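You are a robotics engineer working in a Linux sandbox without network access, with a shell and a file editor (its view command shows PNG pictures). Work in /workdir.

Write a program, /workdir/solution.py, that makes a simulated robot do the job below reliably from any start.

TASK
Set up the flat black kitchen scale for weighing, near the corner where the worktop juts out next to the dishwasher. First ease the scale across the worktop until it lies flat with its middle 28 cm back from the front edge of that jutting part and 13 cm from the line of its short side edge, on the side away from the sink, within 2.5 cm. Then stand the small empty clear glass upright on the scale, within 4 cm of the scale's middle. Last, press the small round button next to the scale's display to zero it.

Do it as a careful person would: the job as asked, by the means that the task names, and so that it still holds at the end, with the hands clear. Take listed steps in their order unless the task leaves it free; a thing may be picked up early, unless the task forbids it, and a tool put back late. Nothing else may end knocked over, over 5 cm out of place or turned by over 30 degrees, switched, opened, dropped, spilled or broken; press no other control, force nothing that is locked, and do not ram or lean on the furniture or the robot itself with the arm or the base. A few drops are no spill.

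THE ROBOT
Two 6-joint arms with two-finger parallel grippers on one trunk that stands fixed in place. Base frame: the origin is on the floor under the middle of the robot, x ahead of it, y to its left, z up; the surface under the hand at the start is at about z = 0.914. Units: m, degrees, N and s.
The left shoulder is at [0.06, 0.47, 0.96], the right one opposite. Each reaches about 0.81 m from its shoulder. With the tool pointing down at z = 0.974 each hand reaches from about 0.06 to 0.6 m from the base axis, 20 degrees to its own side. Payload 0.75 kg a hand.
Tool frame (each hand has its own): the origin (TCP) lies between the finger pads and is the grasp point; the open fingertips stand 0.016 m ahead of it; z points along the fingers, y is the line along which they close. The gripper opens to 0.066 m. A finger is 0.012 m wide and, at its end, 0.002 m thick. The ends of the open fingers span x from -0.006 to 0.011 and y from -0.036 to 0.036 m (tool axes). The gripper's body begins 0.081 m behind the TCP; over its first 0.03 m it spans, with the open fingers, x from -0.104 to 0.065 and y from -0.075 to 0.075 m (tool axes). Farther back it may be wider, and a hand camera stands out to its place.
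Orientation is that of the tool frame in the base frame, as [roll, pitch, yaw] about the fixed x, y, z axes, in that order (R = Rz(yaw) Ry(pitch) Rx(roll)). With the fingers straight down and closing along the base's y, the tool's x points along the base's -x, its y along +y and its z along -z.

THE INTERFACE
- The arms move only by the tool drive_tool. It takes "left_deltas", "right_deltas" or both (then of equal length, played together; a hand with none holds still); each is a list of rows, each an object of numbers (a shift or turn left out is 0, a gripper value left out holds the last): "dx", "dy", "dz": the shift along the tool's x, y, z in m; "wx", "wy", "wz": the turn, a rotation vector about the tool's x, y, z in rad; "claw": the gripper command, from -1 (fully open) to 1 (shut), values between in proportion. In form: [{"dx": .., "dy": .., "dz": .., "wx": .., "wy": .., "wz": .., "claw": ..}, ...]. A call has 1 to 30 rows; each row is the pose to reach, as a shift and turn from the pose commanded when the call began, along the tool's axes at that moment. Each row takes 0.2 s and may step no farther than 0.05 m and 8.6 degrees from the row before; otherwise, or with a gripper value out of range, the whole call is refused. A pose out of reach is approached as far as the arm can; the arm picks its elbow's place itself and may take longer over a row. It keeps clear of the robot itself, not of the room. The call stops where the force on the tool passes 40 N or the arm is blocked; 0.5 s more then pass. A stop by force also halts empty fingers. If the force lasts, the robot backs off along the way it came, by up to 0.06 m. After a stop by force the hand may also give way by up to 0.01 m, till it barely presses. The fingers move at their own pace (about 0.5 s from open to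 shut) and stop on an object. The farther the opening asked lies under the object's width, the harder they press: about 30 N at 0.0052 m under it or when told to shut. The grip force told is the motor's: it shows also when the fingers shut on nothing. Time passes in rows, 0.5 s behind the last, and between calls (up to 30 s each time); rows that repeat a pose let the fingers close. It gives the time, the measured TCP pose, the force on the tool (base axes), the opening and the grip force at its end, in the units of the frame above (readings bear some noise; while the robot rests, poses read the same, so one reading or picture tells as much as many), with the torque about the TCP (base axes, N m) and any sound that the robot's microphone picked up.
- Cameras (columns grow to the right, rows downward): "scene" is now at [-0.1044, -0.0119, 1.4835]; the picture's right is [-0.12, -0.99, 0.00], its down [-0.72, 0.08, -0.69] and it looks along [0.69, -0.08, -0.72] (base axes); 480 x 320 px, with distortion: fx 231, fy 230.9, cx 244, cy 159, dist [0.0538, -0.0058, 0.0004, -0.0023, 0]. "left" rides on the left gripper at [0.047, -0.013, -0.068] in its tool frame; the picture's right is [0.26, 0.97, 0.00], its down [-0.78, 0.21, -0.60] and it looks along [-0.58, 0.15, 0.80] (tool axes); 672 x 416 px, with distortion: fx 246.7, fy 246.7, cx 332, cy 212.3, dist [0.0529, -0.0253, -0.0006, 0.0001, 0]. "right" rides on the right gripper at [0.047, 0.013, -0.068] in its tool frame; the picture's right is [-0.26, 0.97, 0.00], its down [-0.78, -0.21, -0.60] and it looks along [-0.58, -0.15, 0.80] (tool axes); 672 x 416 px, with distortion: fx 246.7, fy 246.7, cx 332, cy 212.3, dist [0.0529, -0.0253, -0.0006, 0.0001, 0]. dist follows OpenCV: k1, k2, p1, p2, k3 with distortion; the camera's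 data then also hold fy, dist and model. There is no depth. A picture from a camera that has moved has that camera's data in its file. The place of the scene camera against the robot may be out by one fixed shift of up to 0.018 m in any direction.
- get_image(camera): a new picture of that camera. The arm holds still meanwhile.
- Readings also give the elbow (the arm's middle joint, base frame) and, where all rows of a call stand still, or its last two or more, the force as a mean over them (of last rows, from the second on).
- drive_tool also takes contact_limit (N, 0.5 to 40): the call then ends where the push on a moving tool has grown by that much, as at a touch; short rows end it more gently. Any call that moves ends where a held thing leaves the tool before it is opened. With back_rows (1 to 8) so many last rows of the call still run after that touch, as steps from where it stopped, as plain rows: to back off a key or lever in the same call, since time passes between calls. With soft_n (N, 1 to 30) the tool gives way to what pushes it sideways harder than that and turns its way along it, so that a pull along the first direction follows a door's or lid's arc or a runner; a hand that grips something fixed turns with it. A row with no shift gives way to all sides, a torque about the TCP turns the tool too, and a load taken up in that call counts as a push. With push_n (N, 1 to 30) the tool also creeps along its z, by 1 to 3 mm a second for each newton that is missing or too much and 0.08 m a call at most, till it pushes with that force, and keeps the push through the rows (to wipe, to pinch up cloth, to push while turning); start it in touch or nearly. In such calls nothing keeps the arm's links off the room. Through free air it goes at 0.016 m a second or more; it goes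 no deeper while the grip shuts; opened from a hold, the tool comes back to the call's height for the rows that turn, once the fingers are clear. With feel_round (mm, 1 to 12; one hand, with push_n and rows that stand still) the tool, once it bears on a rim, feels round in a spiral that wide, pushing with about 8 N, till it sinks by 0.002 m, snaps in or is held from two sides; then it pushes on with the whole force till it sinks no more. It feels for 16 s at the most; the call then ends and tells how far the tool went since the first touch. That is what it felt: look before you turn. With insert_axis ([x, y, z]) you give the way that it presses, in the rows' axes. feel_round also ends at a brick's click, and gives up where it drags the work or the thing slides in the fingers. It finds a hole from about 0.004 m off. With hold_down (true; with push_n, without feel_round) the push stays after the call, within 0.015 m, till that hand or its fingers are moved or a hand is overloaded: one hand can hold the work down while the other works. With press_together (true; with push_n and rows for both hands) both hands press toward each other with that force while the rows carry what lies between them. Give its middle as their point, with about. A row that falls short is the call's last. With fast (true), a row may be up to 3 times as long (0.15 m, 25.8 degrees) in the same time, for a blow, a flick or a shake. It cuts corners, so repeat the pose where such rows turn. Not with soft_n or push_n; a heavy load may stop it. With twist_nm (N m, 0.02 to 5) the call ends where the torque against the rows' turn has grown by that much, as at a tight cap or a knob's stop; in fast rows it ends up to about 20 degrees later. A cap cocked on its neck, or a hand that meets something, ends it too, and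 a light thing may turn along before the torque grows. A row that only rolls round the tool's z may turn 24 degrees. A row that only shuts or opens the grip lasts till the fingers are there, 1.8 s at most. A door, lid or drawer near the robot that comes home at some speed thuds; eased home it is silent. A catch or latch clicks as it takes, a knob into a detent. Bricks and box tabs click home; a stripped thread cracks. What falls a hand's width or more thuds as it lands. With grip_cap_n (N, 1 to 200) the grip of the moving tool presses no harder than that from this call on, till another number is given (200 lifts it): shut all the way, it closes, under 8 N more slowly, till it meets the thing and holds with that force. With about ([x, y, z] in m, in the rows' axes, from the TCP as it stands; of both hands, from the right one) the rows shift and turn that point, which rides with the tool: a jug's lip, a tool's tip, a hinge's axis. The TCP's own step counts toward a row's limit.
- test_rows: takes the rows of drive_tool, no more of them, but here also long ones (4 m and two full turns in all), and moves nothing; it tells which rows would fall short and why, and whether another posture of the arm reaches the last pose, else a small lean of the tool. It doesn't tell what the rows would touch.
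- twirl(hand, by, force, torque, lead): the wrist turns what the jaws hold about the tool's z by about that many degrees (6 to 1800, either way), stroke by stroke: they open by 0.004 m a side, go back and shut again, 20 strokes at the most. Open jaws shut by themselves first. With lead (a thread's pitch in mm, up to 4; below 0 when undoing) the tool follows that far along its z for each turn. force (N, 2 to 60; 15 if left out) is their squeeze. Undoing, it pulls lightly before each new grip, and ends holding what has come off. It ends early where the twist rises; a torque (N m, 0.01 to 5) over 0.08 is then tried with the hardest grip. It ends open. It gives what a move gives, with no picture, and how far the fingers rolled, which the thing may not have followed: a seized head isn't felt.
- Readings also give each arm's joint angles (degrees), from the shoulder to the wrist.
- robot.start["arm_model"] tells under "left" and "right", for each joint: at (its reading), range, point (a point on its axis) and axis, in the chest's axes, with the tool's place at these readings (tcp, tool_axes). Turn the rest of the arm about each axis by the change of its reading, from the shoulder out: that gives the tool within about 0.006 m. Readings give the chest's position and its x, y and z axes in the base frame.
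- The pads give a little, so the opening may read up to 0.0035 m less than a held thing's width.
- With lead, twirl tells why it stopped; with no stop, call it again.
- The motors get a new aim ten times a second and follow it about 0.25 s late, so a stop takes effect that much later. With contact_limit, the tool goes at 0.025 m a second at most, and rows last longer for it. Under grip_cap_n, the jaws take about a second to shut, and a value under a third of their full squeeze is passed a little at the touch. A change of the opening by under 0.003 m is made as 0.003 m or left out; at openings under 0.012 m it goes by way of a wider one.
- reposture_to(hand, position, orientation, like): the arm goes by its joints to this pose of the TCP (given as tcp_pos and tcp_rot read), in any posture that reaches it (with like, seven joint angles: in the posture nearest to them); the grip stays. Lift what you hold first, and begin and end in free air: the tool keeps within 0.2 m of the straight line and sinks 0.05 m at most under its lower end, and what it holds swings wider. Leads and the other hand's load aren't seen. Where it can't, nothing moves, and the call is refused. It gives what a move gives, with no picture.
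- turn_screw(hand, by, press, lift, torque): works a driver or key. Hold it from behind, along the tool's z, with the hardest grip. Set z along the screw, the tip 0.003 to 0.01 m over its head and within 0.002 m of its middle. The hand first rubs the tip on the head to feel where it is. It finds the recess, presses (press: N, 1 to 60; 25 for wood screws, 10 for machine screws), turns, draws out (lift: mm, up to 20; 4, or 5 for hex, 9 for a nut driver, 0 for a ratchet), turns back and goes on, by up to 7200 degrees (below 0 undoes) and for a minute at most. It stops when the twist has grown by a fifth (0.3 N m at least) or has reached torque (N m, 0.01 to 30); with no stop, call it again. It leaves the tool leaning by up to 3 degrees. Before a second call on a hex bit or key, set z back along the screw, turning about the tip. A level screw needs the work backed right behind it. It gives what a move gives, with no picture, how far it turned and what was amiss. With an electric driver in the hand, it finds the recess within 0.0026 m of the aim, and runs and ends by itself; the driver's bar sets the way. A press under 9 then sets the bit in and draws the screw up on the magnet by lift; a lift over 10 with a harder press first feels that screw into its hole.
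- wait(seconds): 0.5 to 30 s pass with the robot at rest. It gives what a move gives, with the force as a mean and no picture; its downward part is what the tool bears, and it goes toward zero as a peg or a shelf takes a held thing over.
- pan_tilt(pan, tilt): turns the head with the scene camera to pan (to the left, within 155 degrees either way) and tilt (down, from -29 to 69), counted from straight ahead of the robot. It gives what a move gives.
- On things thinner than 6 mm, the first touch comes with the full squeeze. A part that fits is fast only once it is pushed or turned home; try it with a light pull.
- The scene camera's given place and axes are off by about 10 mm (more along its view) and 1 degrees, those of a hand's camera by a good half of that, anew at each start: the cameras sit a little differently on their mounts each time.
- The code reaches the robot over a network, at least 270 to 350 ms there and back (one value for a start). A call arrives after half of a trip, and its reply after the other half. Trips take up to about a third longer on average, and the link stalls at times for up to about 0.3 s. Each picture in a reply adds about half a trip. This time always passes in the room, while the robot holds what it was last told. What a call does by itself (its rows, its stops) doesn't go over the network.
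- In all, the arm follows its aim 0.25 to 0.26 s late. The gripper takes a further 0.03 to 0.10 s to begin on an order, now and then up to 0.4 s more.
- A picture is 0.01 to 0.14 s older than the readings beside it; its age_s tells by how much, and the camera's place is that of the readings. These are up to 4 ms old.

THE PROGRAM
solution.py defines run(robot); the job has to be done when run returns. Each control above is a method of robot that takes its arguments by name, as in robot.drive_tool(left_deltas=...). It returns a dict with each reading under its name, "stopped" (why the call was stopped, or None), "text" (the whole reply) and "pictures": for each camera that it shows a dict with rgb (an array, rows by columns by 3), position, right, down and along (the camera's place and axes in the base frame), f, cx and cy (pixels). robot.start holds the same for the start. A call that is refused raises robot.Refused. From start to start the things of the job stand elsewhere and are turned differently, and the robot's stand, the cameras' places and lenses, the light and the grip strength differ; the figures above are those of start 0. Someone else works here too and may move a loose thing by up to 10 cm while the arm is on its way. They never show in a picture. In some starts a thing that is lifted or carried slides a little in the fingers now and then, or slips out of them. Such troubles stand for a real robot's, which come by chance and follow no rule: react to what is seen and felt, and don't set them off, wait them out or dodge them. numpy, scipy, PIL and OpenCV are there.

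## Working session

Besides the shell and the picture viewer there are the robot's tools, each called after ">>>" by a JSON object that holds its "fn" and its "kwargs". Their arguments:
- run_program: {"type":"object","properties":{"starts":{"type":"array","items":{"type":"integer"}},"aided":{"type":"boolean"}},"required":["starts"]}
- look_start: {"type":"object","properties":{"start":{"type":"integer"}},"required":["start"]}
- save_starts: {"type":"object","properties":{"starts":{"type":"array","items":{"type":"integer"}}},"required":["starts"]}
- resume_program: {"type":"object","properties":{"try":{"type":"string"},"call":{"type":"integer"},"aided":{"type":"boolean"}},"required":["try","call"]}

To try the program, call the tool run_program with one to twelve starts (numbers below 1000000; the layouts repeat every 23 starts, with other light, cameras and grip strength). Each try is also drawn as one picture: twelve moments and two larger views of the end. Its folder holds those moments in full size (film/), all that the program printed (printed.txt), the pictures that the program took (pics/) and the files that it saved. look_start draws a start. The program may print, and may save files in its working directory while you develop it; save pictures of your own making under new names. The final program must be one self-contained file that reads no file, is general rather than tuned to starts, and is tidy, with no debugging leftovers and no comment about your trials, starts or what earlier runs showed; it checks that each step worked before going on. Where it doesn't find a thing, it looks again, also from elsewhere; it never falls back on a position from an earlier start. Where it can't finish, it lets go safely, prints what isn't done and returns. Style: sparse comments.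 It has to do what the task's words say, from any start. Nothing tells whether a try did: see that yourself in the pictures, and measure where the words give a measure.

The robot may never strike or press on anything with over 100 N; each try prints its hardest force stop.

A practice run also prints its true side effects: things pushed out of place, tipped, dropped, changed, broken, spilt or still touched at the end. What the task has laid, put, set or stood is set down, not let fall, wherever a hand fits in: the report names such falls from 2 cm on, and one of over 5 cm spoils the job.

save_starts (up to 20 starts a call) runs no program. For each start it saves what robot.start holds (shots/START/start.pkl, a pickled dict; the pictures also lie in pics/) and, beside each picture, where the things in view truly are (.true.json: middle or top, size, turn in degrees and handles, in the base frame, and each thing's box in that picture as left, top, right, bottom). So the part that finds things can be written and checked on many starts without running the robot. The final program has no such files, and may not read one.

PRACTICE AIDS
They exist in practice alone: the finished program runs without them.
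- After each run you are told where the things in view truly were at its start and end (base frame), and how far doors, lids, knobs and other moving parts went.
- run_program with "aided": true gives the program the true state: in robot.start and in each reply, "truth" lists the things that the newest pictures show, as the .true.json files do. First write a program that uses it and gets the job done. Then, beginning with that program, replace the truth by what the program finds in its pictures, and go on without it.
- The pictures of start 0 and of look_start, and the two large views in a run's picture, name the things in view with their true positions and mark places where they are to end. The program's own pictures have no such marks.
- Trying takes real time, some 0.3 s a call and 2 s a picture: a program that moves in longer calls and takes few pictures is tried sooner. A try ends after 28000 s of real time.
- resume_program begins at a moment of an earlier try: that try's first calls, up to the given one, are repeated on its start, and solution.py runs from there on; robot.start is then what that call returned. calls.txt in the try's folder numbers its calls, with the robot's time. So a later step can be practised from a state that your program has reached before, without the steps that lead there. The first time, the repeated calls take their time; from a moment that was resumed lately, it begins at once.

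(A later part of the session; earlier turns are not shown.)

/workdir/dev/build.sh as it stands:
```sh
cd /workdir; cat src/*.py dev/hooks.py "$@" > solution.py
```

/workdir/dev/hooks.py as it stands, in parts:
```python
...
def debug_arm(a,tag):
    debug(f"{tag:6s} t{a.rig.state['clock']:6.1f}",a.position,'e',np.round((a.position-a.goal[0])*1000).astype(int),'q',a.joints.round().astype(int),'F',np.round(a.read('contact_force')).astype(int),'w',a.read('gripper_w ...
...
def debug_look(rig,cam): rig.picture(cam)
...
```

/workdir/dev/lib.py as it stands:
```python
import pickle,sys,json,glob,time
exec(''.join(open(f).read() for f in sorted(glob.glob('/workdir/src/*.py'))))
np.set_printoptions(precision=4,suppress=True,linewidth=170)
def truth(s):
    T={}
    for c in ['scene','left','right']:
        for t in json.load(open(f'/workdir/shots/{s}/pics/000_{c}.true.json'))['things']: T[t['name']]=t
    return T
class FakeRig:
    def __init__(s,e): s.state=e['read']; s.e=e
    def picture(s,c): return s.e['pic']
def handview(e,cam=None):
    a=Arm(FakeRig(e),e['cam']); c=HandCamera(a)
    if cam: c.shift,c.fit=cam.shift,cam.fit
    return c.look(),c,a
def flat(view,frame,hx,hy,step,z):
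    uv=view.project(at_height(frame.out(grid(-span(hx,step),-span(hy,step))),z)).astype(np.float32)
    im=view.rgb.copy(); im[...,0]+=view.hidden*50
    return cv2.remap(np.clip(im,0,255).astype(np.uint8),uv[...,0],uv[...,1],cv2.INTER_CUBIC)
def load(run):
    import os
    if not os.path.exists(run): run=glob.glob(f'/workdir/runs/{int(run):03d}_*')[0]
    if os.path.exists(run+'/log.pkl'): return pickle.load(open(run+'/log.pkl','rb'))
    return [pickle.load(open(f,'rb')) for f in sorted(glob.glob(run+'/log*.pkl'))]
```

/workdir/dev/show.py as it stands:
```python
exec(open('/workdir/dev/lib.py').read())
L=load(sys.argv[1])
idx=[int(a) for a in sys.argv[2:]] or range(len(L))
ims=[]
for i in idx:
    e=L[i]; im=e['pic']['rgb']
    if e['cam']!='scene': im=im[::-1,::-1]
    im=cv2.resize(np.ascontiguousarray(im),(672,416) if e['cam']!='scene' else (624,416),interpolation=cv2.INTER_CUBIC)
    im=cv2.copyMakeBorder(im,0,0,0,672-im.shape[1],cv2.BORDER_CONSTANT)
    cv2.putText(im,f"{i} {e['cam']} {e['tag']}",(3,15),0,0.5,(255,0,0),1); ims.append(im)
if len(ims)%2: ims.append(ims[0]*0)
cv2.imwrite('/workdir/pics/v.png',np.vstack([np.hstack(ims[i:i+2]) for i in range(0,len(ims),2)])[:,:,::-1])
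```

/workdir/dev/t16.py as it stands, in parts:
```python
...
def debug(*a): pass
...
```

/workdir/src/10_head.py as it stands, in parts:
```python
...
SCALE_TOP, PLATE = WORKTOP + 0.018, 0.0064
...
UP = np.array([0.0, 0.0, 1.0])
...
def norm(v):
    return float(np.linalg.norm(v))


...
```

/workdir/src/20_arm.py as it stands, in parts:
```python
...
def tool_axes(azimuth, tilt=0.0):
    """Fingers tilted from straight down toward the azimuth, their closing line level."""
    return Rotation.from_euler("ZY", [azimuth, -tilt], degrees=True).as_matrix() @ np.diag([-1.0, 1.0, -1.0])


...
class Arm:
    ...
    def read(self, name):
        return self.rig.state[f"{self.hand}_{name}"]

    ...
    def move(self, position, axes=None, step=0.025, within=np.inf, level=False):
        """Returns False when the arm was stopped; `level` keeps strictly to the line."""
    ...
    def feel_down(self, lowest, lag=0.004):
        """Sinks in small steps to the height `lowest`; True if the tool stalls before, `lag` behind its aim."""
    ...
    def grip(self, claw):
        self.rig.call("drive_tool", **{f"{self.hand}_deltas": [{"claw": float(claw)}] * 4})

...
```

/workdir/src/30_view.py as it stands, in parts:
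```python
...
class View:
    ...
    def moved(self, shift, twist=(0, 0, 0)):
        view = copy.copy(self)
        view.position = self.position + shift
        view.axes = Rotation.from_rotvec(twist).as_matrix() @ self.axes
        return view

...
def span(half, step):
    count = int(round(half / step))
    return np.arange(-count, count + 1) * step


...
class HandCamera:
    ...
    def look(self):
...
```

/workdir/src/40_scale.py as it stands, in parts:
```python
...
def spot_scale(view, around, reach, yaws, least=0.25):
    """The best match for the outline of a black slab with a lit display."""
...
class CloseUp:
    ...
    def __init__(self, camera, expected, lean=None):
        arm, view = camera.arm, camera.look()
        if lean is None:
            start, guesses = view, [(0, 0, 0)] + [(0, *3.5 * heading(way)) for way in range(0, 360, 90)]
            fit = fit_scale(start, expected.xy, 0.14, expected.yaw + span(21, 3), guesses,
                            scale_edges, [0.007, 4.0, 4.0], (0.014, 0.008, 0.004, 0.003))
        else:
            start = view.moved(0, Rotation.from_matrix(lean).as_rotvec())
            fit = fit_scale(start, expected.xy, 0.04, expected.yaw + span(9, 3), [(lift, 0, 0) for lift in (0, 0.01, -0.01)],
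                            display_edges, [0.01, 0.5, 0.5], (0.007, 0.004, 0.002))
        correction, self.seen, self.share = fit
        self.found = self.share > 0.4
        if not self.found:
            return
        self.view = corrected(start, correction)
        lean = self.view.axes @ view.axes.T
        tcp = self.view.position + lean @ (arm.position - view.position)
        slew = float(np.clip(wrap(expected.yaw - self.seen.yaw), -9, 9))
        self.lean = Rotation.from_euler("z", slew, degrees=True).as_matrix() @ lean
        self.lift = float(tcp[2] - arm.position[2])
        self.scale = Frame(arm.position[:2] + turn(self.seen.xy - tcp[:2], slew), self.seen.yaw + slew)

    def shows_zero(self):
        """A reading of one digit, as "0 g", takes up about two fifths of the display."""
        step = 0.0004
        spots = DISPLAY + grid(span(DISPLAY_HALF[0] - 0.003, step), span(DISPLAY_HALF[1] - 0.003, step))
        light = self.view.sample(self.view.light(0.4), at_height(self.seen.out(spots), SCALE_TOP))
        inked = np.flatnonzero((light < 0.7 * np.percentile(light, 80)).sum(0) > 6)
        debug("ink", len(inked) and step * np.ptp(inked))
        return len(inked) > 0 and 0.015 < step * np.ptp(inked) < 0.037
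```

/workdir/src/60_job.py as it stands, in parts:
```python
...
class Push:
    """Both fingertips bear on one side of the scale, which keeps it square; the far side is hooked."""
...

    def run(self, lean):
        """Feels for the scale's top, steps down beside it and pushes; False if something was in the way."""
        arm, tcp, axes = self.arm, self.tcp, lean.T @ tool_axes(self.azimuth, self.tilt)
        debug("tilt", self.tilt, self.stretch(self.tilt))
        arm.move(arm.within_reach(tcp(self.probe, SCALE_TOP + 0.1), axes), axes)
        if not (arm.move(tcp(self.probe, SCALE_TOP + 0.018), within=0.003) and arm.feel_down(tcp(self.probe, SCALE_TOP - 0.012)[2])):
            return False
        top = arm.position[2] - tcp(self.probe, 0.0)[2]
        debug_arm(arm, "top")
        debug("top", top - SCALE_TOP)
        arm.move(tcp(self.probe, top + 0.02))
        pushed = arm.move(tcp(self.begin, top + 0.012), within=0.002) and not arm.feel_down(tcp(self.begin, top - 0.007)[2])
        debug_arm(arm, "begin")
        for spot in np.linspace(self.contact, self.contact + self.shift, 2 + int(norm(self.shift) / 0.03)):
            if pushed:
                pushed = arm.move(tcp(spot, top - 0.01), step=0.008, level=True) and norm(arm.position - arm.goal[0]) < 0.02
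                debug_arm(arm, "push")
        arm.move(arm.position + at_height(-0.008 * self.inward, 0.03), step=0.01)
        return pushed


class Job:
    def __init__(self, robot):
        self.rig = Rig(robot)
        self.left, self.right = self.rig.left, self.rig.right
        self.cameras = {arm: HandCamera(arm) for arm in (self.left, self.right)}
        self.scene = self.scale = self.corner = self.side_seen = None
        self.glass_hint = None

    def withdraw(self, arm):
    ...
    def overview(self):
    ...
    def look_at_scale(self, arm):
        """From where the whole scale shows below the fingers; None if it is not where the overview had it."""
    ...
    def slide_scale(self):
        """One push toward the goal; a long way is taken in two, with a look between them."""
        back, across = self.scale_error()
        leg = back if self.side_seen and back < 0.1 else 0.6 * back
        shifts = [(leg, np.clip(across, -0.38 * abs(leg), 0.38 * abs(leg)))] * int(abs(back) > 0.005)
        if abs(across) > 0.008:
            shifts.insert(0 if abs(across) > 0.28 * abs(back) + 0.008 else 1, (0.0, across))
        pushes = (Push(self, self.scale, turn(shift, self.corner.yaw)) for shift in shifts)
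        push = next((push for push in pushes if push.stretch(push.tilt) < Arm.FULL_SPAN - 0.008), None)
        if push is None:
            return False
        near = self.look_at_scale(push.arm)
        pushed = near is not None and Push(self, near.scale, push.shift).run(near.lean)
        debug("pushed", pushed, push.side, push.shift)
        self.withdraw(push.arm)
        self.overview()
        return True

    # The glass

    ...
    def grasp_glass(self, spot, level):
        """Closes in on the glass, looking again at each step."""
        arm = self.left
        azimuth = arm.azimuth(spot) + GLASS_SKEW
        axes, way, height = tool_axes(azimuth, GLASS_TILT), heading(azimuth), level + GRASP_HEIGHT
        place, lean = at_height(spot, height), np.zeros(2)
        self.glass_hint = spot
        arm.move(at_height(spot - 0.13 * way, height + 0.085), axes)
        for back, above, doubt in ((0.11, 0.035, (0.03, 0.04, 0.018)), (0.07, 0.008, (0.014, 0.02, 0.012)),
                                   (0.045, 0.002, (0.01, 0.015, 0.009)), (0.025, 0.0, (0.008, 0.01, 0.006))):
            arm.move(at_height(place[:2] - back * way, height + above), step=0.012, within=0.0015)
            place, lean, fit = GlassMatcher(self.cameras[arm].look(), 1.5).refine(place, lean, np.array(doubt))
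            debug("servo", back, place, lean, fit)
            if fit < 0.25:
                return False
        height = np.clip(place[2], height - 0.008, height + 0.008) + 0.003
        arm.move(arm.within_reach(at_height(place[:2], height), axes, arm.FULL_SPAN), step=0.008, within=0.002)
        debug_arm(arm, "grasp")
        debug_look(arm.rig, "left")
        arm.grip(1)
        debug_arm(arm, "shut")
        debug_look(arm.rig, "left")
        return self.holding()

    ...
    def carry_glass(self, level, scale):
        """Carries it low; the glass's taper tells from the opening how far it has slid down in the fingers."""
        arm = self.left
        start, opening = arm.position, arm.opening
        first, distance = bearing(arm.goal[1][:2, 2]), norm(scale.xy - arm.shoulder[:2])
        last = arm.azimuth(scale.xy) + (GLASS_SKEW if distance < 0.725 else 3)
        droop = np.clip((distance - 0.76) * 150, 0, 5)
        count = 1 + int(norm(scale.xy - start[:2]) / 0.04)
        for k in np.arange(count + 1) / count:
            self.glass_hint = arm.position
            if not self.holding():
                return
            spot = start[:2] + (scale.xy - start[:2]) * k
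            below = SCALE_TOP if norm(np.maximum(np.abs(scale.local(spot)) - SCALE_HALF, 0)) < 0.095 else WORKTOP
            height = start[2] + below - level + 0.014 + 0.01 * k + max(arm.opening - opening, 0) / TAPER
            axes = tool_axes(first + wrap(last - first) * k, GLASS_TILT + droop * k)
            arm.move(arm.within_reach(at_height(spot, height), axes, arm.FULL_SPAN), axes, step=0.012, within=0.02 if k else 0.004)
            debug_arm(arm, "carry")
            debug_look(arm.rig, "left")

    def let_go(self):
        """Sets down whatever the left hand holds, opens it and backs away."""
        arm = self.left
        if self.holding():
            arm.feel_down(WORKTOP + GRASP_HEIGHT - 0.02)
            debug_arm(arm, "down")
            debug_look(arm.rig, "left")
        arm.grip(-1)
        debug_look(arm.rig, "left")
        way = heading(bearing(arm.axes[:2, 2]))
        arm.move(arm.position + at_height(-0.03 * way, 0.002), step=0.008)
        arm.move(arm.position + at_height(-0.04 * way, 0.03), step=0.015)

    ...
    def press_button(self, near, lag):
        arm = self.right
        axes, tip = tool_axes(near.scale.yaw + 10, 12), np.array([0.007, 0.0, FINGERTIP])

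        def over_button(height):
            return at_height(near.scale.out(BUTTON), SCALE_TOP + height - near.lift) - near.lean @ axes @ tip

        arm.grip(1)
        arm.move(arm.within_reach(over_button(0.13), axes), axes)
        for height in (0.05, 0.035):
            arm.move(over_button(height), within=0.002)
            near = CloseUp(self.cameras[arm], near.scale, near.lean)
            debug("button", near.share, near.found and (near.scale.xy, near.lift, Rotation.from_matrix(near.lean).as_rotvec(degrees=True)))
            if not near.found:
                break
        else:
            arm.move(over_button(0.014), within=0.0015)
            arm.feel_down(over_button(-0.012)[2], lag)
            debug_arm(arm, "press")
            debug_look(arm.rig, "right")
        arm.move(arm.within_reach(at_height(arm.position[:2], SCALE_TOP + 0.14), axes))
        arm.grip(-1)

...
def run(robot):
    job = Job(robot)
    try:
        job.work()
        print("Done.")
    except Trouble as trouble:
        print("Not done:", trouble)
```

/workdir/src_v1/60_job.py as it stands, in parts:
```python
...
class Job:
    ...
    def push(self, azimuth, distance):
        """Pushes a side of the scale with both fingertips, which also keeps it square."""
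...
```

View /workdir/pics/v.png

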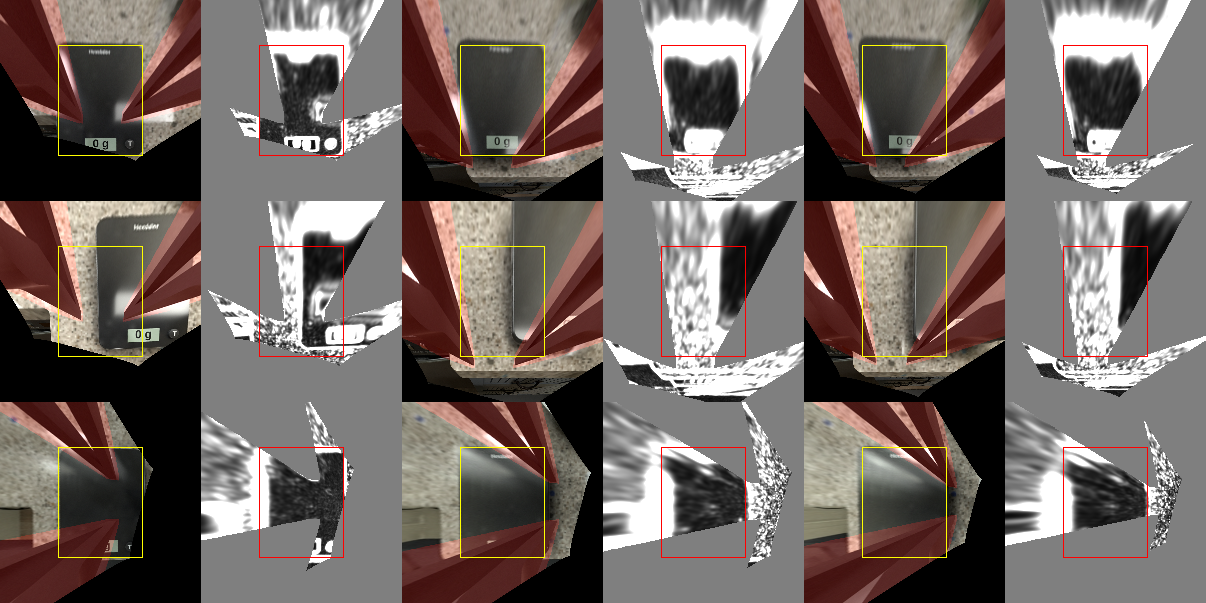

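```bash
cd /workdir && python3 - <<'E'
def sub(f,a,b):
    s=open(f).read(); assert s.count(a)==1,(f,a,s.count(a)); open(f,'w').write(s.replace(a,b))
S='src/40_scale.py'; J='src/60_job.py'
sub(S,'''        arm, view = camera.arm, camera.look()
        if lean''','''        self.camera, arm, view = camera, camera.arm, camera.look()
        if lean''')
sub(S,'''    def shows_zero(self):''','''    def still_there(self):
        """Looks again from where the hand is now."""
        view = self.camera.look()
        mount = view.position - self.camera.arm.position
        view = view.moved(self.lean @ mount - mount + self.lift * UP, Rotation.from_matrix(self.lean).as_rotvec())
        rough = spot_scale(view, self.scale.xy, 0.11, self.scale.yaw + span(12, 4), 0.0)
        debug("still there", rough and rough.xy - self.scale.xy)
        return rough is not None and norm(rough.xy - self.scale.xy) < 0.022

    def shows_zero(self):''')
sub(J,'''    def run(self, lean):
        """Feels for the scale's top, steps down beside it and pushes; False if something was in the way."""
        arm, tcp, axes = self.arm, self.tcp, lean.T @ tool_axes(self.azimuth, self.tilt)
''','''    def run(self, near, wary):
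        """Feels for the scale's top, steps down beside it and pushes; False if things are not as they were seen."""
        arm, tcp, axes = self.arm, self.tcp, near.lean.T @ tool_axes(self.azimuth, self.tilt)
''')
sub(J,'''        if not (arm.move(tcp(self.probe, SCALE_TOP + 0.018), within=0.003) and arm.feel_down(tcp(self.probe, SCALE_TOP - 0.012)[2])):
            return False
''','''        if not arm.move(tcp(self.probe, SCALE_TOP + 0.018), within=0.003) or (wary and not near.still_there()):
            return False
        if not arm.feel_down(tcp(self.probe, SCALE_TOP - 0.012)[2]):
            return False
''')
sub(J,'''        near = self.look_at_scale(push.arm)
        pushed = near is not None and Push(self, near.scale, push.shift).run(near.lean)
''','''        before, near = self.scale, self.look_at_scale(push.arm)
        pushed = near is not None and Push(self, near.scale, push.shift).run(near, self.wary)
''')
sub(J,'''        self.overview()
        return True
''','''        self.overview()
        self.wary = pushed or norm(self.scale.xy - before.xy) > 0.02
        return True
''')
sub(J,"        self.glass_hint = None\n","        self.glass_hint, self.wary = None, True\n")
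sub(J,'''            debug_arm(arm, "carry")
            debug_look(arm.rig, "left")
''','''            debug_arm(arm, "carry")
        debug_look(arm.rig, "scene")
''')
sub(J,'''        debug_look(arm.rig, "left")
        arm.grip(1)
        debug_arm(arm, "shut")
        debug_look(arm.rig, "left")
''','''        arm.grip(1)
        debug_arm(arm, "shut")
        debug_look(arm.rig, "left")
''')
sub(J,'''        arm.grip(-1)
        debug_look(arm.rig, "left")
''','''        arm.grip(-1)
''')
sub(J,'''            debug_look(arm.rig, "right")
''','')
E
sh dev/build.sh
cat > dev/d.sh <<'E'
for r in "$@"; do for d in /workdir/runs/$(printf %03d $r)_*; do echo "== $d"; grep -v -e "\] push " -e felt -e "\] top" -e begin -e "\] tilt" -e servo -e "\] carry" -e "grasp " -e "shut " -e "down " -e "\] close" -e "\] button" -e "\] press" -e hint -e "heard: click" $d/dbg.txt | cut -c1-150; done; done
E
```

```text
(no output)
```

>>> {"fn": "run_program", "kwargs": {"starts": [4,6,7,8,11,12], "aided": true}}

```text
start 4: the program ran to its end; ended at 349 s after 180 calls; force stops 0; side effects: none; picture: runs/019_start4/film.png
truly, at the start (base frame, m): kitchen scale middle [0.379, -0.114, 0.923], turned -90.0 degrees; near end of the bench top [0.655, -0.045, 0.914], turned -90.0 degrees; juice glass middle [0.526, 0.168, 0.952], turned 0.0 degrees; kitchen scale tare button middle [0.293, -0.169, 0.933], slid to -0.0 (shut 0.0, open 0.002); dishwasher start button middle [0.377, 0.182, 0.808], slid to -0.0 (shut 0.0, open 0.003); dishwasher quick button middle [0.377, 0.24, 0.808], slid to -0.0 (shut 0.0, open 0.003); dishwasher power button middle [0.377, 0.298, 0.808], slid to -0.0 (shut 0.0, open 0.003); used dinner plate middle [0.615, -0.36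, 0.926], turned -90.0 degrees; cutlery drawer middle [0.526, -0.29, 0.751], slid to 0.0 (shut 0.0, open 0.59); spray trigger middle [0.715, 0.165, 1.144], turned to -0.0 degrees (shut 0.0, open 22.0)
truly, at the end (base frame, m): kitchen scale middle [0.505, -0.121, 0.923], turned -91.0 degrees; near end of the bench top [0.655, -0.045, 0.914], turned -90.0 degrees; juice glass middle [0.506, -0.123, 0.97], turned -50.0 degrees; kitchen scale tare button middle [0.418, -0.175, 0.933], slid to -0.0 (shut 0.0, open 0.002); salad spinner bowl middle [0.588, 0.442, 0.984], turned -90.0 degrees; salad spinner basket middle [0.588, 0.442, 0.977], turned -90.0 degrees; used cereal bowl middle [0.56, -0.6, 0.948], turned -90.0 degrees; striped tea towel middle [0.478, 0.698, 0.929], its own corners [[0.507, 0.805, 0.843], [0.314, 0.665, 0.861], [0.511, 0.6, 0.921], [0.376, 0.711, 0.941]], 25% lying open; dishwasher power button middle [0.377, 0.298, 0.808], slid to -0.0 (shut 0.0, open 0.003); used dinner plate middle [0.615, -0.36, 0.926], turned -90.0 degrees; dishwasher quick button middle [0.377, 0.24, 0.808], slid to -0.0 (shut 0.0, open 0.003); frying pan middle [0.699, 0.52, 0.986], turned 77.0 degrees; printed drying mat middle [0.666, 0.503, 0.917], turned -90.0 degrees; dishwasher start button middle [0.377, 0.182, 0.808], slid to -0.0 (shut 0.0, open 0.003); used coffee mug middle [0.54, -0.76, 0.961], turned -130.0 degrees
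truly, parts that move: kitchen scale tare button slides from 0 (shut) to 2 (open) mm: -0 at the start, -0 to 2 on the way, -0 at the end; dishwasher start button slides from 0 (shut) to 3 (open) mm: -0 at the start, -0 to -0 on the way, -0 at the end; dishwasher quick button slides from 0 (shut) to 3 (open) mm: -0 at the start, -0 to -0 on the way, -0 at the end; dishwasher power button slides from 0 (shut) to 3 (open) mm: -0 at the start, -0 to -0 on the way, -0 at the end; cutlery drawer slides from 0 (shut) to 590 (open) mm: 0 at the start, 0 to 0 on the way, 0 at the end; spray trigger turns from 0 (shut) to 22 (open) degrees: -0 at the start, -0 to -0 on the way, -0 at the end; utensil drawer slides from 0 (shut) to 590 (open) mm: 0 at the start, 0 to 0 on the way, 0 at the end
Done.

start 6: the program ran to its end; ended at 265 s after 147 calls; force stops 0; side effects: none; picture: runs/019_start6/film.png
truly, at the start (base frame, m): kitchen scale middle [0.344, -0.116, 0.923], turned -90.0 degrees; near end of the bench top [0.655, -0.045, 0.914], turned -90.0 degrees; juice glass middle [0.546, 0.184, 0.952], turned -169.0 degrees; kitchen scale tare button middle [0.258, -0.171, 0.933], slid to -0.0 (shut 0.0, open 0.002); dishwasher start button middle [0.377, 0.182, 0.808], slid to -0.0 (shut 0.0, open 0.003); dishwasher quick button middle [0.377, 0.24, 0.808], slid to -0.0 (shut 0.0, open 0.003); dishwasher power button middle [0.377, 0.298, 0.808], slid to -0.0 (shut 0.0, open 0.003); used dinner plate middle [0.615, -0.36, 0.926], turned -90.0 degrees; cutlery drawer middle [0.526, -0.289, 0.751], slid to 0.0 (shut 0.0, open 0.59); spray trigger middle [0.715, 0.165, 1.144], turned to -0.0 degrees (shut 0.0, open 22.0)
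truly, at the end (base frame, m): kitchen scale middle [0.51, -0.126, 0.923], turned -91.0 degrees; near end of the bench top [0.655, -0.045, 0.914], turned -90.0 degrees; juice glass middle [0.505, -0.133, 0.97], turned 154.0 degrees; kitchen scale tare button middle [0.423, -0.179, 0.933], slid to -0.0 (shut 0.0, open 0.002); salad spinner bowl middle [0.588, 0.442, 0.984], turned -90.0 degrees; salad spinner basket middle [0.588, 0.442, 0.977], turned -90.0 degrees; used cereal bowl middle [0.56, -0.6, 0.948], turned -90.0 degrees; striped tea towel middle [0.478, 0.698, 0.929], its own corners [[0.507, 0.805, 0.843], [0.314, 0.666, 0.861], [0.511, 0.6, 0.921], [0.376, 0.711, 0.941]], 25% lying open; dishwasher power button middle [0.377, 0.298, 0.808], slid to -0.0 (shut 0.0, open 0.003); used dinner plate middle [0.615, -0.36, 0.926], turned -90.0 degrees; dishwasher quick button middle [0.377, 0.24, 0.808], slid to -0.0 (shut 0.0, open 0.003); frying pan middle [0.699, 0.52, 0.986], turned 77.0 degrees; used coffee mug middle [0.54, -0.76, 0.961], turned -130.0 degrees; printed drying mat middle [0.666, 0.503, 0.917], turned -90.0 degrees; dishwasher start button middle [0.377, 0.182, 0.808], slid to -0.0 (shut 0.0, open 0.003)
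truly, parts that move: kitchen scale tare button slides from 0 (shut) to 2 (open) mm: -0 at the start, -0 to 2 on the way, -0 at the end; dishwasher start button slides from 0 (shut) to 3 (open) mm: -0 at the start, -0 to -0 on the way, -0 at the end; dishwasher quick button slides from 0 (shut) to 3 (open) mm: -0 at the start, -0 to -0 on the way, -0 at the end; dishwasher power button slides from 0 (shut) to 3 (open) mm: -0 at the start, -0 to -0 on the way, -0 at the end; cutlery drawer slides from 0 (shut) to 590 (open) mm: 0 at the start, 0 to 0 on the way, 0 at the end; spray trigger turns from 0 (shut) to 22 (open) degrees: -0 at the start, -0 to -0 on the way, -0 at the end; utensil drawer slides from 0 (shut) to 590 (open) mm: 0 at the start, 0 to 0 on the way, 0 at the end
Done.

start 7: the program ran to its end; ended at 289 s after 154 calls; force stops 0; side effects: none; picture: runs/019_start7/film.png
truly, at the start (base frame, m): kitchen scale middle [0.328, -0.087, 0.923], turned -90.0 degrees; near end of the bench top [0.655, -0.045, 0.914], turned -90.0 degrees; juice glass middle [0.599, 0.199, 0.952], turned 101.0 degrees; kitchen scale tare button middle [0.242, -0.142, 0.933], slid to -0.0 (shut 0.0, open 0.002); dishwasher start button middle [0.377, 0.182, 0.808], slid to -0.0 (shut 0.0, open 0.003); dishwasher quick button middle [0.377, 0.24, 0.808], slid to -0.0 (shut 0.0, open 0.003); used dinner plate middle [0.615, -0.36, 0.926], turned -90.0 degrees; dishwasher power button middle [0.377, 0.298, 0.808], slid to -0.0 (shut 0.0, open 0.003); cutlery drawer middle [0.526, -0.289, 0.751], slid to 0.0 (shut 0.0, open 0.59); spray trigger middle [0.715, 0.165, 1.144], turned to -0.0 degrees (shut 0.0, open 22.0)
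truly, at the end (base frame, m): kitchen scale middle [0.502, -0.128, 0.923], turned -91.0 degrees; near end of the bench top [0.655, -0.045, 0.914], turned -90.0 degrees; juice glass middle [0.51, -0.127, 0.97], turned 57.0 degrees; kitchen scale tare button middle [0.415, -0.181, 0.933], slid to -0.0 (shut 0.0, open 0.002); salad spinner bowl middle [0.588, 0.442, 0.984], turned -90.0 degrees; salad spinner basket middle [0.588, 0.442, 0.977], turned -90.0 degrees; used cereal bowl middle [0.56, -0.6, 0.948], turned -90.0 degrees; striped tea towel middle [0.478, 0.698, 0.929], its own corners [[0.507, 0.805, 0.843], [0.314, 0.666, 0.861], [0.511, 0.6, 0.921], [0.376, 0.711, 0.941]], 25% lying open; dishwasher power button middle [0.377, 0.298, 0.808], slid to -0.0 (shut 0.0, open 0.003); used dinner plate middle [0.615, -0.36, 0.926], turned -90.0 degrees; dishwasher quick button middle [0.377, 0.24, 0.808], slid to -0.0 (shut 0.0, open 0.003); frying pan middle [0.699, 0.52, 0.986], turned 77.0 degrees; printed drying mat middle [0.666, 0.503, 0.917], turned -90.0 degrees; dishwasher start button middle [0.377, 0.182, 0.808], slid to -0.0 (shut 0.0, open 0.003); used coffee mug middle [0.54, -0.76, 0.961], turned -130.0 degrees
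truly, parts that move: kitchen scale tare button slides from 0 (shut) to 2 (open) mm: -0 at the start, -0 to 2 on the way, -0 at the end; dishwasher start button slides from 0 (shut) to 3 (open) mm: -0 at the start, -0 to -0 on the way, -0 at the end; dishwasher quick button slides from 0 (shut) to 3 (open) mm: -0 at the start, -0 to -0 on the way, -0 at the end; dishwasher power button slides from 0 (shut) to 3 (open) mm: -0 at the start, -0 to -0 on the way, -0 at the end; cutlery drawer slides from 0 (shut) to 590 (open) mm: 0 at the start, 0 to 0 on the way, 0 at the end; spray trigger turns from 0 (shut) to 22 (open) degrees: -0 at the start, -0 to -0 on the way, -0 at the end; utensil drawer slides from 0 (shut) to 590 (open) mm: 0 at the start, 0 to 0 on the way, 0 at the end
Done.

start 8: the program ran to its end; ended at 271 s after 159 calls; force stops 0; side effects: none; picture: runs/019_start8/film.png
truly, at the start (base frame, m): kitchen scale middle [0.392, -0.089, 0.923], turned -90.0 degrees; near end of the bench top [0.655, -0.045, 0.914], turned -90.0 degrees; juice glass middle [0.508, 0.223, 0.952], turned -155.0 degrees; kitchen scale tare button middle [0.306, -0.144, 0.933], slid to -0.0 (shut 0.0, open 0.002); dishwasher start button middle [0.377, 0.182, 0.808], slid to -0.0 (shut 0.0, open 0.003); dishwasher quick button middle [0.377, 0.24, 0.808], slid to -0.0 (shut 0.0, open 0.003); dishwasher power button middle [0.377, 0.298, 0.808], slid to -0.0 (shut 0.0, open 0.003); used dinner plate middle [0.615, -0.36, 0.926], turned -90.0 degrees
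truly, at the end (base frame, m): kitchen scale middle [0.502, -0.119, 0.923], turned -91.0 degrees; near end of the bench top [0.655, -0.045, 0.914], turned -90.0 degrees; juice glass middle [0.495, -0.123, 0.97], turned 171.0 degrees; salad spinner bowl middle [0.588, 0.442, 0.984], turned -90.0 degrees; salad spinner basket middle [0.588, 0.442, 0.977], turned -90.0 degrees; used cereal bowl middle [0.56, -0.6, 0.948], turned -90.0 degrees; striped tea towel middle [0.478, 0.698, 0.929], its own corners [[0.507, 0.805, 0.843], [0.314, 0.665, 0.861], [0.511, 0.6, 0.921], [0.376, 0.711, 0.941]], 25% lying open; dishwasher power button middle [0.377, 0.298, 0.808], slid to -0.0 (shut 0.0, open 0.003); used dinner plate middle [0.615, -0.36, 0.926], turned -90.0 degrees; dishwasher quick button middle [0.377, 0.24, 0.808], slid to -0.0 (shut 0.0, open 0.003); frying pan middle [0.699, 0.52, 0.986], turned 77.0 degrees; printed drying mat middle [0.666, 0.503, 0.917], turned -90.0 degrees; used coffee mug middle [0.54, -0.76, 0.961], turned -130.0 degrees; dishwasher start button middle [0.377, 0.182, 0.808], slid to -0.0 (shut 0.0, open 0.003)
truly, parts that move: kitchen scale tare button slides from 0 (shut) to 2 (open) mm: -0 at the start, -0 to 2 on the way, -0 at the end; dishwasher start button slides from 0 (shut) to 3 (open) mm: -0 at the start, -0 to -0 on the way, -0 at the end; dishwasher quick button slides from 0 (shut) to 3 (open) mm: -0 at the start, -0 to -0 on the way, -0 at the end; dishwasher power button slides from 0 (shut) to 3 (open) mm: -0 at the start, -0 to -0 on the way, -0 at the end; cutlery drawer slides from 0 (shut) to 590 (open) mm: 0 at the start, 0 to 0 on the way, 0 at the end; spray trigger turns from 0 (shut) to 22 (open) degrees: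 -0 at the start, -0 to -0 on the way, -0 at the end; utensil drawer slides from 0 (shut) to 590 (open) mm: 0 at the start, 0 to 0 on the way, 0 at the end
Done.

start 11: the program ran to its end; ended at 386 s after 225 calls; force stops 0; side effects: none; picture: runs/019_start11/film.png
truly, at the start (base frame, m): kitchen scale middle [0.44, -0.034, 0.923], turned -90.0 degrees; near end of the bench top [0.705, 0.005, 0.914], turned -90.0 degrees; juice glass middle [0.583, 0.236, 0.952], turned -68.0 degrees; kitchen scale tare button middle [0.354, -0.089, 0.933], slid to -0.0 (shut 0.0, open 0.002); dishwasher start button middle [0.427, 0.232, 0.808], slid to -0.0 (shut 0.0, open 0.003); dishwasher quick button middle [0.427, 0.29, 0.808], slid to -0.0 (shut 0.0, open 0.003); used dinner plate middle [0.665, -0.31, 0.926], turned -90.0 degrees; cutlery drawer middle [0.576, -0.239, 0.751], slid to 0.0 (shut 0.0, open 0.59)
truly, at the end (base frame, m): kitchen scale middle [0.557, -0.066, 0.923], turned -91.0 degrees; near end of the bench top [0.705, 0.005, 0.914], turned -90.0 degrees; juice glass middle [0.56, -0.066, 0.97], turned -107.0 degrees; kitchen scale tare button middle [0.471, -0.12, 0.933], slid to -0.0 (shut 0.0, open 0.002); salad spinner bowl middle [0.638, 0.492, 0.984], turned -90.0 degrees; salad spinner basket middle [0.638, 0.492, 0.977], turned -90.0 degrees; used cereal bowl middle [0.61, -0.55, 0.948], turned -90.0 degrees; used coffee mug middle [0.59, -0.71, 0.961], turned -130.0 degrees; striped tea towel middle [0.528, 0.748, 0.929], its own corners [[0.557, 0.855, 0.843], [0.364, 0.716, 0.861], [0.561, 0.65, 0.921], [0.426, 0.761, 0.941]], 25% lying open
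truly, parts that move: kitchen scale tare button slides from 0 (shut) to 2 (open) mm: -0 at the start, -0 to 2 on the way, -0 at the end; dishwasher start button slides from 0 (shut) to 3 (open) mm: -0 at the start, -0 to -0 on the way, -0 at the end; dishwasher quick button slides from 0 (shut) to 3 (open) mm: -0 at the start, -0 to -0 on the way, -0 at the end; cutlery drawer slides from 0 (shut) to 590 (open) mm: 0 at the start, 0 to 0 on the way, 0 at the end; spray trigger turns from 0 (shut) to 22 (open) degrees: -0 at the start, -0 to -0 on the way, -0 at the end; utensil drawer slides from 0 (shut) to 590 (open) mm: 0 at the start, 0 to 0 on the way, 0 at the end
Done.

start 12: the program ran to its end; ended at 221 s after 122 calls; force stops 0; side effects: none; picture: runs/019_start12/film.png
truly, at the start (base frame, m): kitchen scale middle [0.459, -0.102, 0.923], turned -90.0 degrees; near end of the bench top [0.705, -0.045, 0.914], turned -90.0 degrees; juice glass middle [0.615, 0.194, 0.952], turned 166.0 degrees; kitchen scale tare button middle [0.373, -0.157, 0.933], slid to -0.0 (shut 0.0, open 0.002); dishwasher start button middle [0.427, 0.182, 0.808], slid to -0.0 (shut 0.0, open 0.003); dishwasher quick button middle [0.427, 0.24, 0.808], slid to -0.0 (shut 0.0, open 0.003); dishwasher power button middle [0.427, 0.298, 0.808], slid to -0.0 (shut 0.0, open 0.003); used dinner plate middle [0.665, -0.36, 0.926], turned -90.0 degrees
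truly, at the end (base frame, m): kitchen scale middle [0.553, -0.115, 0.923], turned -90.0 degrees; near end of the bench top [0.705, -0.045, 0.914], turned -90.0 degrees; juice glass middle [0.555, -0.114, 0.97], turned 131.0 degrees; salad spinner bowl middle [0.638, 0.442, 0.984], turned -90.0 degrees; salad spinner basket middle [0.638, 0.442, 0.977], turned -90.0 degrees; used cereal bowl middle [0.61, -0.6, 0.948], turned -90.0 degrees; striped tea towel middle [0.528, 0.698, 0.929], its own corners [[0.557, 0.805, 0.843], [0.364, 0.666, 0.861], [0.561, 0.6, 0.921], [0.426, 0.711, 0.941]], 25% lying open; dishwasher quick button middle [0.427, 0.24, 0.808], slid to -0.0 (shut 0.0, open 0.003); used dinner plate middle [0.665, -0.36, 0.926], turned -90.0 degrees
truly, parts that move: kitchen scale tare button slides from 0 (shut) to 2 (open) mm: -0 at the start, -0 to 2 on the way, -0 at the end; dishwasher start button slides from 0 (shut) to 3 (open) mm: -0 at the start, -0 to -0 on the way, -0 at the end; dishwasher quick button slides from 0 (shut) to 3 (open) mm: -0 at the start, -0 to -0 on the way, -0 at the end; dishwasher power button slides from 0 (shut) to 3 (open) mm: -0 at the start, -0 to -0 on the way, -0 at the end; cutlery drawer slides from 0 (shut) to 590 (open) mm: 0 at the start, 0 to 0 on the way, 0 at the end; utensil drawer slides from 0 (shut) to 590 (open) mm: 0 at the start, 0 to 0 on the way, 0 at the end; spray trigger turns from 0 (shut) to 22 (open) degrees: -0 at the start, -0 to -0 on the way, -0 at the end
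Done.
```

```bash
cd /workdir; sh dev/d.sh 19 | grep -v "TRUTH left"
```

```text
== /workdir/runs/019_start11
[0]    TRUTH right scale[ 0.44  -0.034  0.923]y-90t0 glass[0.583 0.236 0.952]y-68t0
[1] scale error [ 0.1145 -0.0377] [ 0.4388 -0.0373] 0.069 -1.31 True
[3] still there [0. 0.]
[3] pushed True 0 [ 0.0681 -0.0277]
[4]    TRUTH scene scale[ 0.513 -0.044  0.923]y-92t0 glass[0.583 0.236 0.952]y-68t0
[4] scale error [ 0.0411 -0.0273] [ 0.5044 -0.0497] -2.139 -0.708 True
[6] still there [-0.0009  0.0283]
[6] pushed False 3 [-0.0003 -0.0273]
[7] scale error [ 0.0399 -0.0264] [ 0.5047 -0.0497] -2.034 -0.481 True
[8]    ! 139.7 drive_tool the left wrist leant on something, up to 5 N
[8]    ! 141.4 drive_tool the left wrist leant on something, up to 7 N
[8] pushed False 3 [-0.0002 -0.0264]
[9] scale error [ 0.0411 -0.0271] [ 0.5046 -0.0499] -2.137 -0.761 True
[10] pushed True 3 [-0.0004 -0.0271]
[11]    TRUTH scene scale[ 0.517 -0.063  0.923]y-90t0 glass[0.583 0.236 0.952]y-68t0
[11] scale error [ 0.0357 -0.0075] [ 0.5072 -0.0733] -0.321 -0.363 True
[13] still there [ 0.004 -0.   ]
[13] pushed True 0 [ 0.0357 -0.0077]
[14]    TRUTH scene scale[ 0.557 -0.066  0.923]y-91t0 glass[0.583 0.236 0.952]y-68t0
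[14] scale error [-0.0011 -0.0073] [ 0.5464 -0.0681] -1.353 -0.902 True
[16] glass [0.5865 0.2333 0.961 ] 0.555
[22]    TRUTH scene scale[ 0.557 -0.066  0.923]y-91t0 glass[ 0.56  -0.066  0.989]y-107t2
[24]    TRUTH scene scale[ 0.557 -0.066  0.923]y-91t0 glass[ 0.56  -0.066  0.97 ]y-107t0
[24] scale error [-0.0031 -0.0078] [ 0.5496 -0.0664] -1.287 -1.121 True
[25] on scale [ 0.0008 -0.0016] 0.554
[28] scale error [-0.0034 -0.0069] [ 0.5501 -0.0665] -1.208 -1.059 True
[29] on scale [ 0.0008 -0.0016] 0.557
[29] ink 0.03
== /workdir/runs/019_start12
[0]    TRUTH right scale[ 0.459 -0.102  0.923]y-90t0 glass[0.615 0.194 0.952]y166t0
[1] scale error [ 0.0927 -0.0177] [ 0.4537 -0.1015] 0.697 0.458 True
[3] still there [ 0.    -0.004]
[3] pushed True 0 [ 0.0929 -0.017 ]
[4]    TRUTH scene scale[ 0.553 -0.115  0.923]y-90t0 glass[0.615 0.194 0.952]y166t0
[4] scale error [-0.0004 -0.0038] [ 0.5467 -0.1174] -0.033 0.671 True
[6] glass [0.616  0.2027 0.957 ] 0.487
[12]    TRUTH scene scale[ 0.553 -0.115  0.923]y-90t0 glass[ 0.553 -0.114  0.98 ]y131t4
[14]    TRUTH scene scale[ 0.553 -0.115  0.923]y-90t0 glass[ 0.555 -0.114  0.97 ]y131t0
[14] scale error [ 0.0004 -0.0041] [ 0.5406 -0.1174] 0.128 0.726 True
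[15] on scale [0. 0.] 0.492
[18] scale error [ 0.0006 -0.0039] [ 0.5409 -0.1183] 0.065 0.759 True
[19] on scale [0.0032 0.0016] 0.488
[19] ink 0.03
== /workdir/runs/019_start4
[0]    TRUTH right scale[ 0.379 -0.114  0.923]y-90t0 glass[0.526 0.168 0.952]y0t0
[1] scale error [ 0.1215 -0.0056] [ 0.382  -0.1028] 0.454 0.479 True
[3] still there [-0.004  0.004]
[3] pushed True 0 [ 0.0729 -0.005 ]
[4]    TRUTH scene scale[ 0.455 -0.122  0.923]y-91t0 glass[0.526 0.168 0.952]y0t0
[4] scale error [0.0467 0.0036] [ 0.4509 -0.1124] -0.182 0.466 True
[6] still there [-0.0051 -0.0073]
[6] pushed True 0 [0.0467 0.0039]
[7]    TRUTH scene scale[ 0.504 -0.122  0.923]y-91t0 glass[0.526 0.168 0.952]y0t0
[7] scale error [-0.0044  0.0019] [ 0.5065 -0.1083] -0.446 0.293 True
[9] glass [0.5247 0.162  0.967 ] 0.557
[15]    TRUTH scene scale[ 0.504 -0.122  0.923]y-91t0 glass[ 0.503 -0.119  0.983]y-35t3
[17]    TRUTH scene scale[ 0.504 -0.122  0.923]y-91t0 glass[ 0.504 -0.121  0.97 ]y-35t0
[17] scale error [-0.0038  0.001 ] [ 0.5013 -0.1042] -0.242 0.097 True
[18] on scale [ 0.     -0.0016] 0.517
[19]    TRUTH right scale[ 0.504 -0.122  0.923]y-91t0 glass[ 0.453 -0.081  0.97 ]y-34t0
[21]    TRUTH scene scale[ 0.505 -0.121  0.923]y-91t0 glass[ 0.453 -0.081  0.97 ]y-34t0
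[21] scale error [-0.004  0.002] [ 0.5052 -0.1075] -0.537 0.28 True
[22] on scale [-0.0504  0.04  ] 0.537
[29]    TRUTH scene scale[ 0.505 -0.121  0.923]y-91t0 glass[ 0.507 -0.123  0.985]y-50t2
[31]    TRUTH scene scale[ 0.505 -0.121  0.923]y-91t0 glass[ 0.506 -0.123  0.97 ]y-50t0
[31] scale error [-0.0041  0.0012] [ 0.5023 -0.1052] -0.251 0.139 True
[32] on scale [ 0.     -0.0056] 0.499
[32] ink 0.03
== /workdir/runs/019_start6
[0]    TRUTH right scale[ 0.344 -0.116  0.923]y-90t0 glass[0.546 0.184 0.952]y-169t0
[1] scale error [ 0.1578 -0.0035] [ 0.3256 -0.1392] -1.606 -1.269 True
[3] still there [-0.0133  0.0106]
[3] pushed True 0 [ 0.0946 -0.0056]
[4]    TRUTH scene scale[ 0.449 -0.126  0.923]y-90t0 glass[0.546 0.184 0.952]y-169t0
[4] scale error [0.0534 0.0065] [ 0.4268 -0.1494] -1.1 -1.275 True
[6] still there [-0.012   0.0002]
[6] pushed True 0 [0.0535 0.0053]
[7]    TRUTH scene scale[ 0.51  -0.126  0.923]y-91t0 glass[0.546 0.184 0.952]y-169t0
[7] scale error [-0.0087  0.0063] [ 0.4895 -0.1497] -1.82 -1.314 True
[9] glass [0.5464 0.1799 0.951 ] 0.538
[15]    TRUTH scene scale[ 0.51  -0.126  0.923]y-91t0 glass[ 0.504 -0.13   0.986]y155t1
[17]    TRUTH scene scale[ 0.51  -0.126  0.923]y-91t0 glass[ 0.505 -0.133  0.97 ]y154t0
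[17] scale error [-0.009  0.006] [ 0.4888 -0.1481] -1.822 -1.414 True
[18] on scale [-0.0096 -0.0016] 0.469
[21] scale error [-0.009   0.0056] [ 0.4889 -0.1478] -1.623 -1.408 True
[22] on scale [-0.008  -0.0096] 0.478
[22] ink 0.029
== /workdir/runs/019_start7
[0]    TRUTH right scale[ 0.328 -0.087  0.923]y-90t0 glass[0.599 0.199 0.952]y101t0
[1] scale error [ 0.1777 -0.0343] [ 0.3175 -0.0658] 0.798 0.276 True
[3]    TRUTH right scale[ 0.326 -0.157  0.923]y-87t0 glass[0.599 0.199 0.952]y101t0
[3] still there [ 0.0017 -0.0681]
[3] pushed False 0 [ 0.1068 -0.0338]
[4]    TRUTH scene scale[ 0.326 -0.159  0.923]y-88t0 glass[0.599 0.199 0.952]y101t0
[4] scale error [0.1752 0.0395] [ 0.3292 -0.1359] 2.528 0.111 True
[6] still there [0. 0.]
[6] pushed True 0 [0.1051 0.0397]
[7]    TRUTH scene scale[ 0.437 -0.134  0.923]y-91t0 glass[0.599 0.199 0.952]y101t0
[7] scale error [0.0651 0.0127] [ 0.4395 -0.1106] 0.225 0.155 True
[9] still there [ 0.0032 -0.0122]
[9] pushed True 0 [0.065  0.0129]
[10]    TRUTH scene scale[ 0.502 -0.128  0.923]y-91t0 glass[0.599 0.199 0.952]y101t0
[10] scale error [-0.0004  0.007 ] [ 0.509  -0.1071] -0.552 0.325 True
[12] glass [0.6089 0.1923 0.955 ] 0.554
[18]    TRUTH scene scale[ 0.502 -0.128  0.923]y-91t0 glass[ 0.511 -0.126  0.987]y58t2
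[20]    TRUTH scene scale[ 0.502 -0.128  0.923]y-91t0 glass[ 0.51  -0.127  0.97 ]y57t0
[20] scale error [-0.0003  0.0065] [ 0.5072 -0.1047] -0.469 0.19 True
[21] on scale [0.0104 0.    ] 0.483
[24] scale error [-0.0005  0.0064] [ 0.5075 -0.1043] -0.465 0.166 True
[25] on scale [0.0104 0.    ] 0.477
[25] ink 0.03
== /workdir/runs/019_start8
[0]    TRUTH right scale[ 0.392 -0.089  0.923]y-90t0 glass[0.508 0.223 0.952]y-155t0
[1] scale error [ 0.1091 -0.0327] [ 0.3974 -0.0751] 0.537 0.297 True
[3]    TRUTH right scale[ 0.336 -0.086  0.923]y-91t0 glass[0.508 0.223 0.952]y-155t0
[3] still there [-0.06   -0.0006]
[3] pushed False 0 [ 0.0656 -0.0245]
[4] scale error [ 0.1658 -0.0358] [ 0.3446 -0.0751] -0.308 0.489 True
[6] still there [-0.004  0.   ]
[6] pushed True 0 [ 0.0998 -0.0349]
[7]    TRUTH scene scale[ 0.439 -0.108  0.923]y-90t0 glass[0.508 0.223 0.952]y-155t0
[7] scale error [ 0.0623 -0.0141] [ 0.4431 -0.0936] 0.861 0.319 True
[9] still there [0. 0.]
[9] pushed True 0 [ 0.0624 -0.0138]
[10]    TRUTH scene scale[ 0.502 -0.119  0.923]y-91t0 glass[0.508 0.223 0.952]y-155t0
[10] scale error [-0.0001 -0.0021] [ 0.5081 -0.11  ] -0.183 0.616 True
[12] glass [0.496  0.2257 0.955 ] 0.58
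[18]    TRUTH scene scale[ 0.502 -0.119  0.923]y-91t0 glass[ 0.491 -0.123  0.99 ]y170t7
[20]    TRUTH scene scale[ 0.502 -0.119  0.923]y-91t0 glass[ 0.495 -0.123  0.97 ]y171t0
[20] scale error [-0.0002 -0.0025] [ 0.5074 -0.108 ] -0.091 0.504 True
[21] on scale [-0.0104 -0.0064] 0.539
[24] scale error [ 0.     -0.0025] [ 0.5066 -0.1081] -0.081 0.51 True
[25] on scale [-0.0088 -0.0064] 0.532
[25] ink 0.03
```

```bash
cd /workdir && awk '/^\[11\]/{exit} /^\[5\]/{p=1} p{print}' runs/019_start11/dbg.txt | cut -c1-170; echo; grep -e "^\[19\]" -e "^\[20\]" runs/019_start4/dbg.txt | cut -c1-170; ls runs/019_start11/film; python3 dev/show.py runs/019_start11 5 6 8 10
```

```text
[5] close left 0.795 (array([ 0.5136, -0.0465]), 0.002, array([ 0.5,  0.1, -0. ])) [0.001  0.0016 0.0027] 0.729
[5] tilt 57 0.556
[6] still there [-0.0009  0.0283]
[6] pushed False 3 [-0.0003 -0.0273]
[7] scale error [ 0.0399 -0.0264] [ 0.5047 -0.0497] -2.034 -0.481 True
[8] close left 0.75 (array([ 0.5376, -0.0347]), 0.0098, array([ 3.9, -4.2,  3.5])) [0.0013 0.0017 0.0017] 0.737
[8] tilt 57 0.569
[8] felt [-1.2  3.2  3.5  3.8  1.7  2.8  1.7  0.3  0.3]
[8] top    t 121.1 [0.5393 0.0109 0.949 ] e [ 0 -3  8] q [-30  54  46 -64  65  84] F [ 22 -12  10] w 0.066
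[8] top -0.001
[8]    ! 139.7 drive_tool the left wrist leant on something, up to 5 N
[8] felt [ 4.9  2.5  1.8  3.2  0.9 -0.3]
[8] begin  t 139.7 [0.5363 0.0842 0.9475] e [-3 -3  5] q [-23  45  62 -66  68  94] F [1 0 7] w 0.066
[8]    ! 141.4 drive_tool the left wrist leant on something, up to 7 N
[8] pushed False 3 [-0.0002 -0.0264]
[9] scale error [ 0.0411 -0.0271] [ 0.5046 -0.0499] -2.137 -0.761 True
[10] close left 0.818 (array([ 0.5138, -0.0457]), 0.0016, array([0.5, 0.2, 0.1])) [0.0013 0.0017 0.0017] 0.737
[10] tilt 57 0.556
[10] felt [ 5.4  4.   3.   2.6  0.3  1.3  2.3  1.3 -0. ]
[10] top    t 172.7 [0.5152 0.0013 0.9479] e [ 0 -1  7] q [-33  45  60 -61  54  87] F [-5  3  5] w 0.066
[10] top -0.002
[10] felt nothing [-1.   0.8  2.4  3.5  4.   2.6  2.7  3.   2.3]
[10] begin  t 185.6 [0.5189 0.0771 0.939 ] e [3 1 6] q [-26  38  74 -65  56  98] F [3 0 5] w 0.066
[10] push   t 187.1 [0.517  0.0543 0.9433] e [2 1 5] q [-28  39  71 -64  55  95] F [-18  10   1] w 0.066
[10] push   t 188.7 [0.5223 0.0307 0.9458] e [8 4 8] q [-30  43  64 -63  55  90] F [-20  14   4] w 0.066
[10] pushed True 3 [-0.0004 -0.0271]

[19]    TRUTH right scale[ 0.504 -0.122  0.923]y-91t0 glass[ 0.453 -0.081  0.97 ]y-34t0
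[19] button 1.0 (array([ 0.5027, -0.1158]), 0.001012102769739065, array([ 1.8681,  2.1991, -1.3859]))
[20] button 1.0 (array([ 0.5031, -0.1164]), 0.001208773838965671, array([ 1.5555,  1.8581, -1.566 ]))
[20]    ! 230.0 drive_tool heard: click
[20] felt [ 3.7  3.1  3.   2.1  0.4  0.1 -0. ]
[20] press  t 233.2 [ 0.4215 -0.1695  0.9496] e [1 1 9] q [42 17 89 -7 63 35] F [ 2  2 21] w 0.0
00_0s.png
01_18s.png
02_40s.png
03_64s.png
04_92s.png
05_121s.png
06_150s.png
07_190s.png
08_234s.png
09_290s.png
10_337s.png
11_386s.png
```

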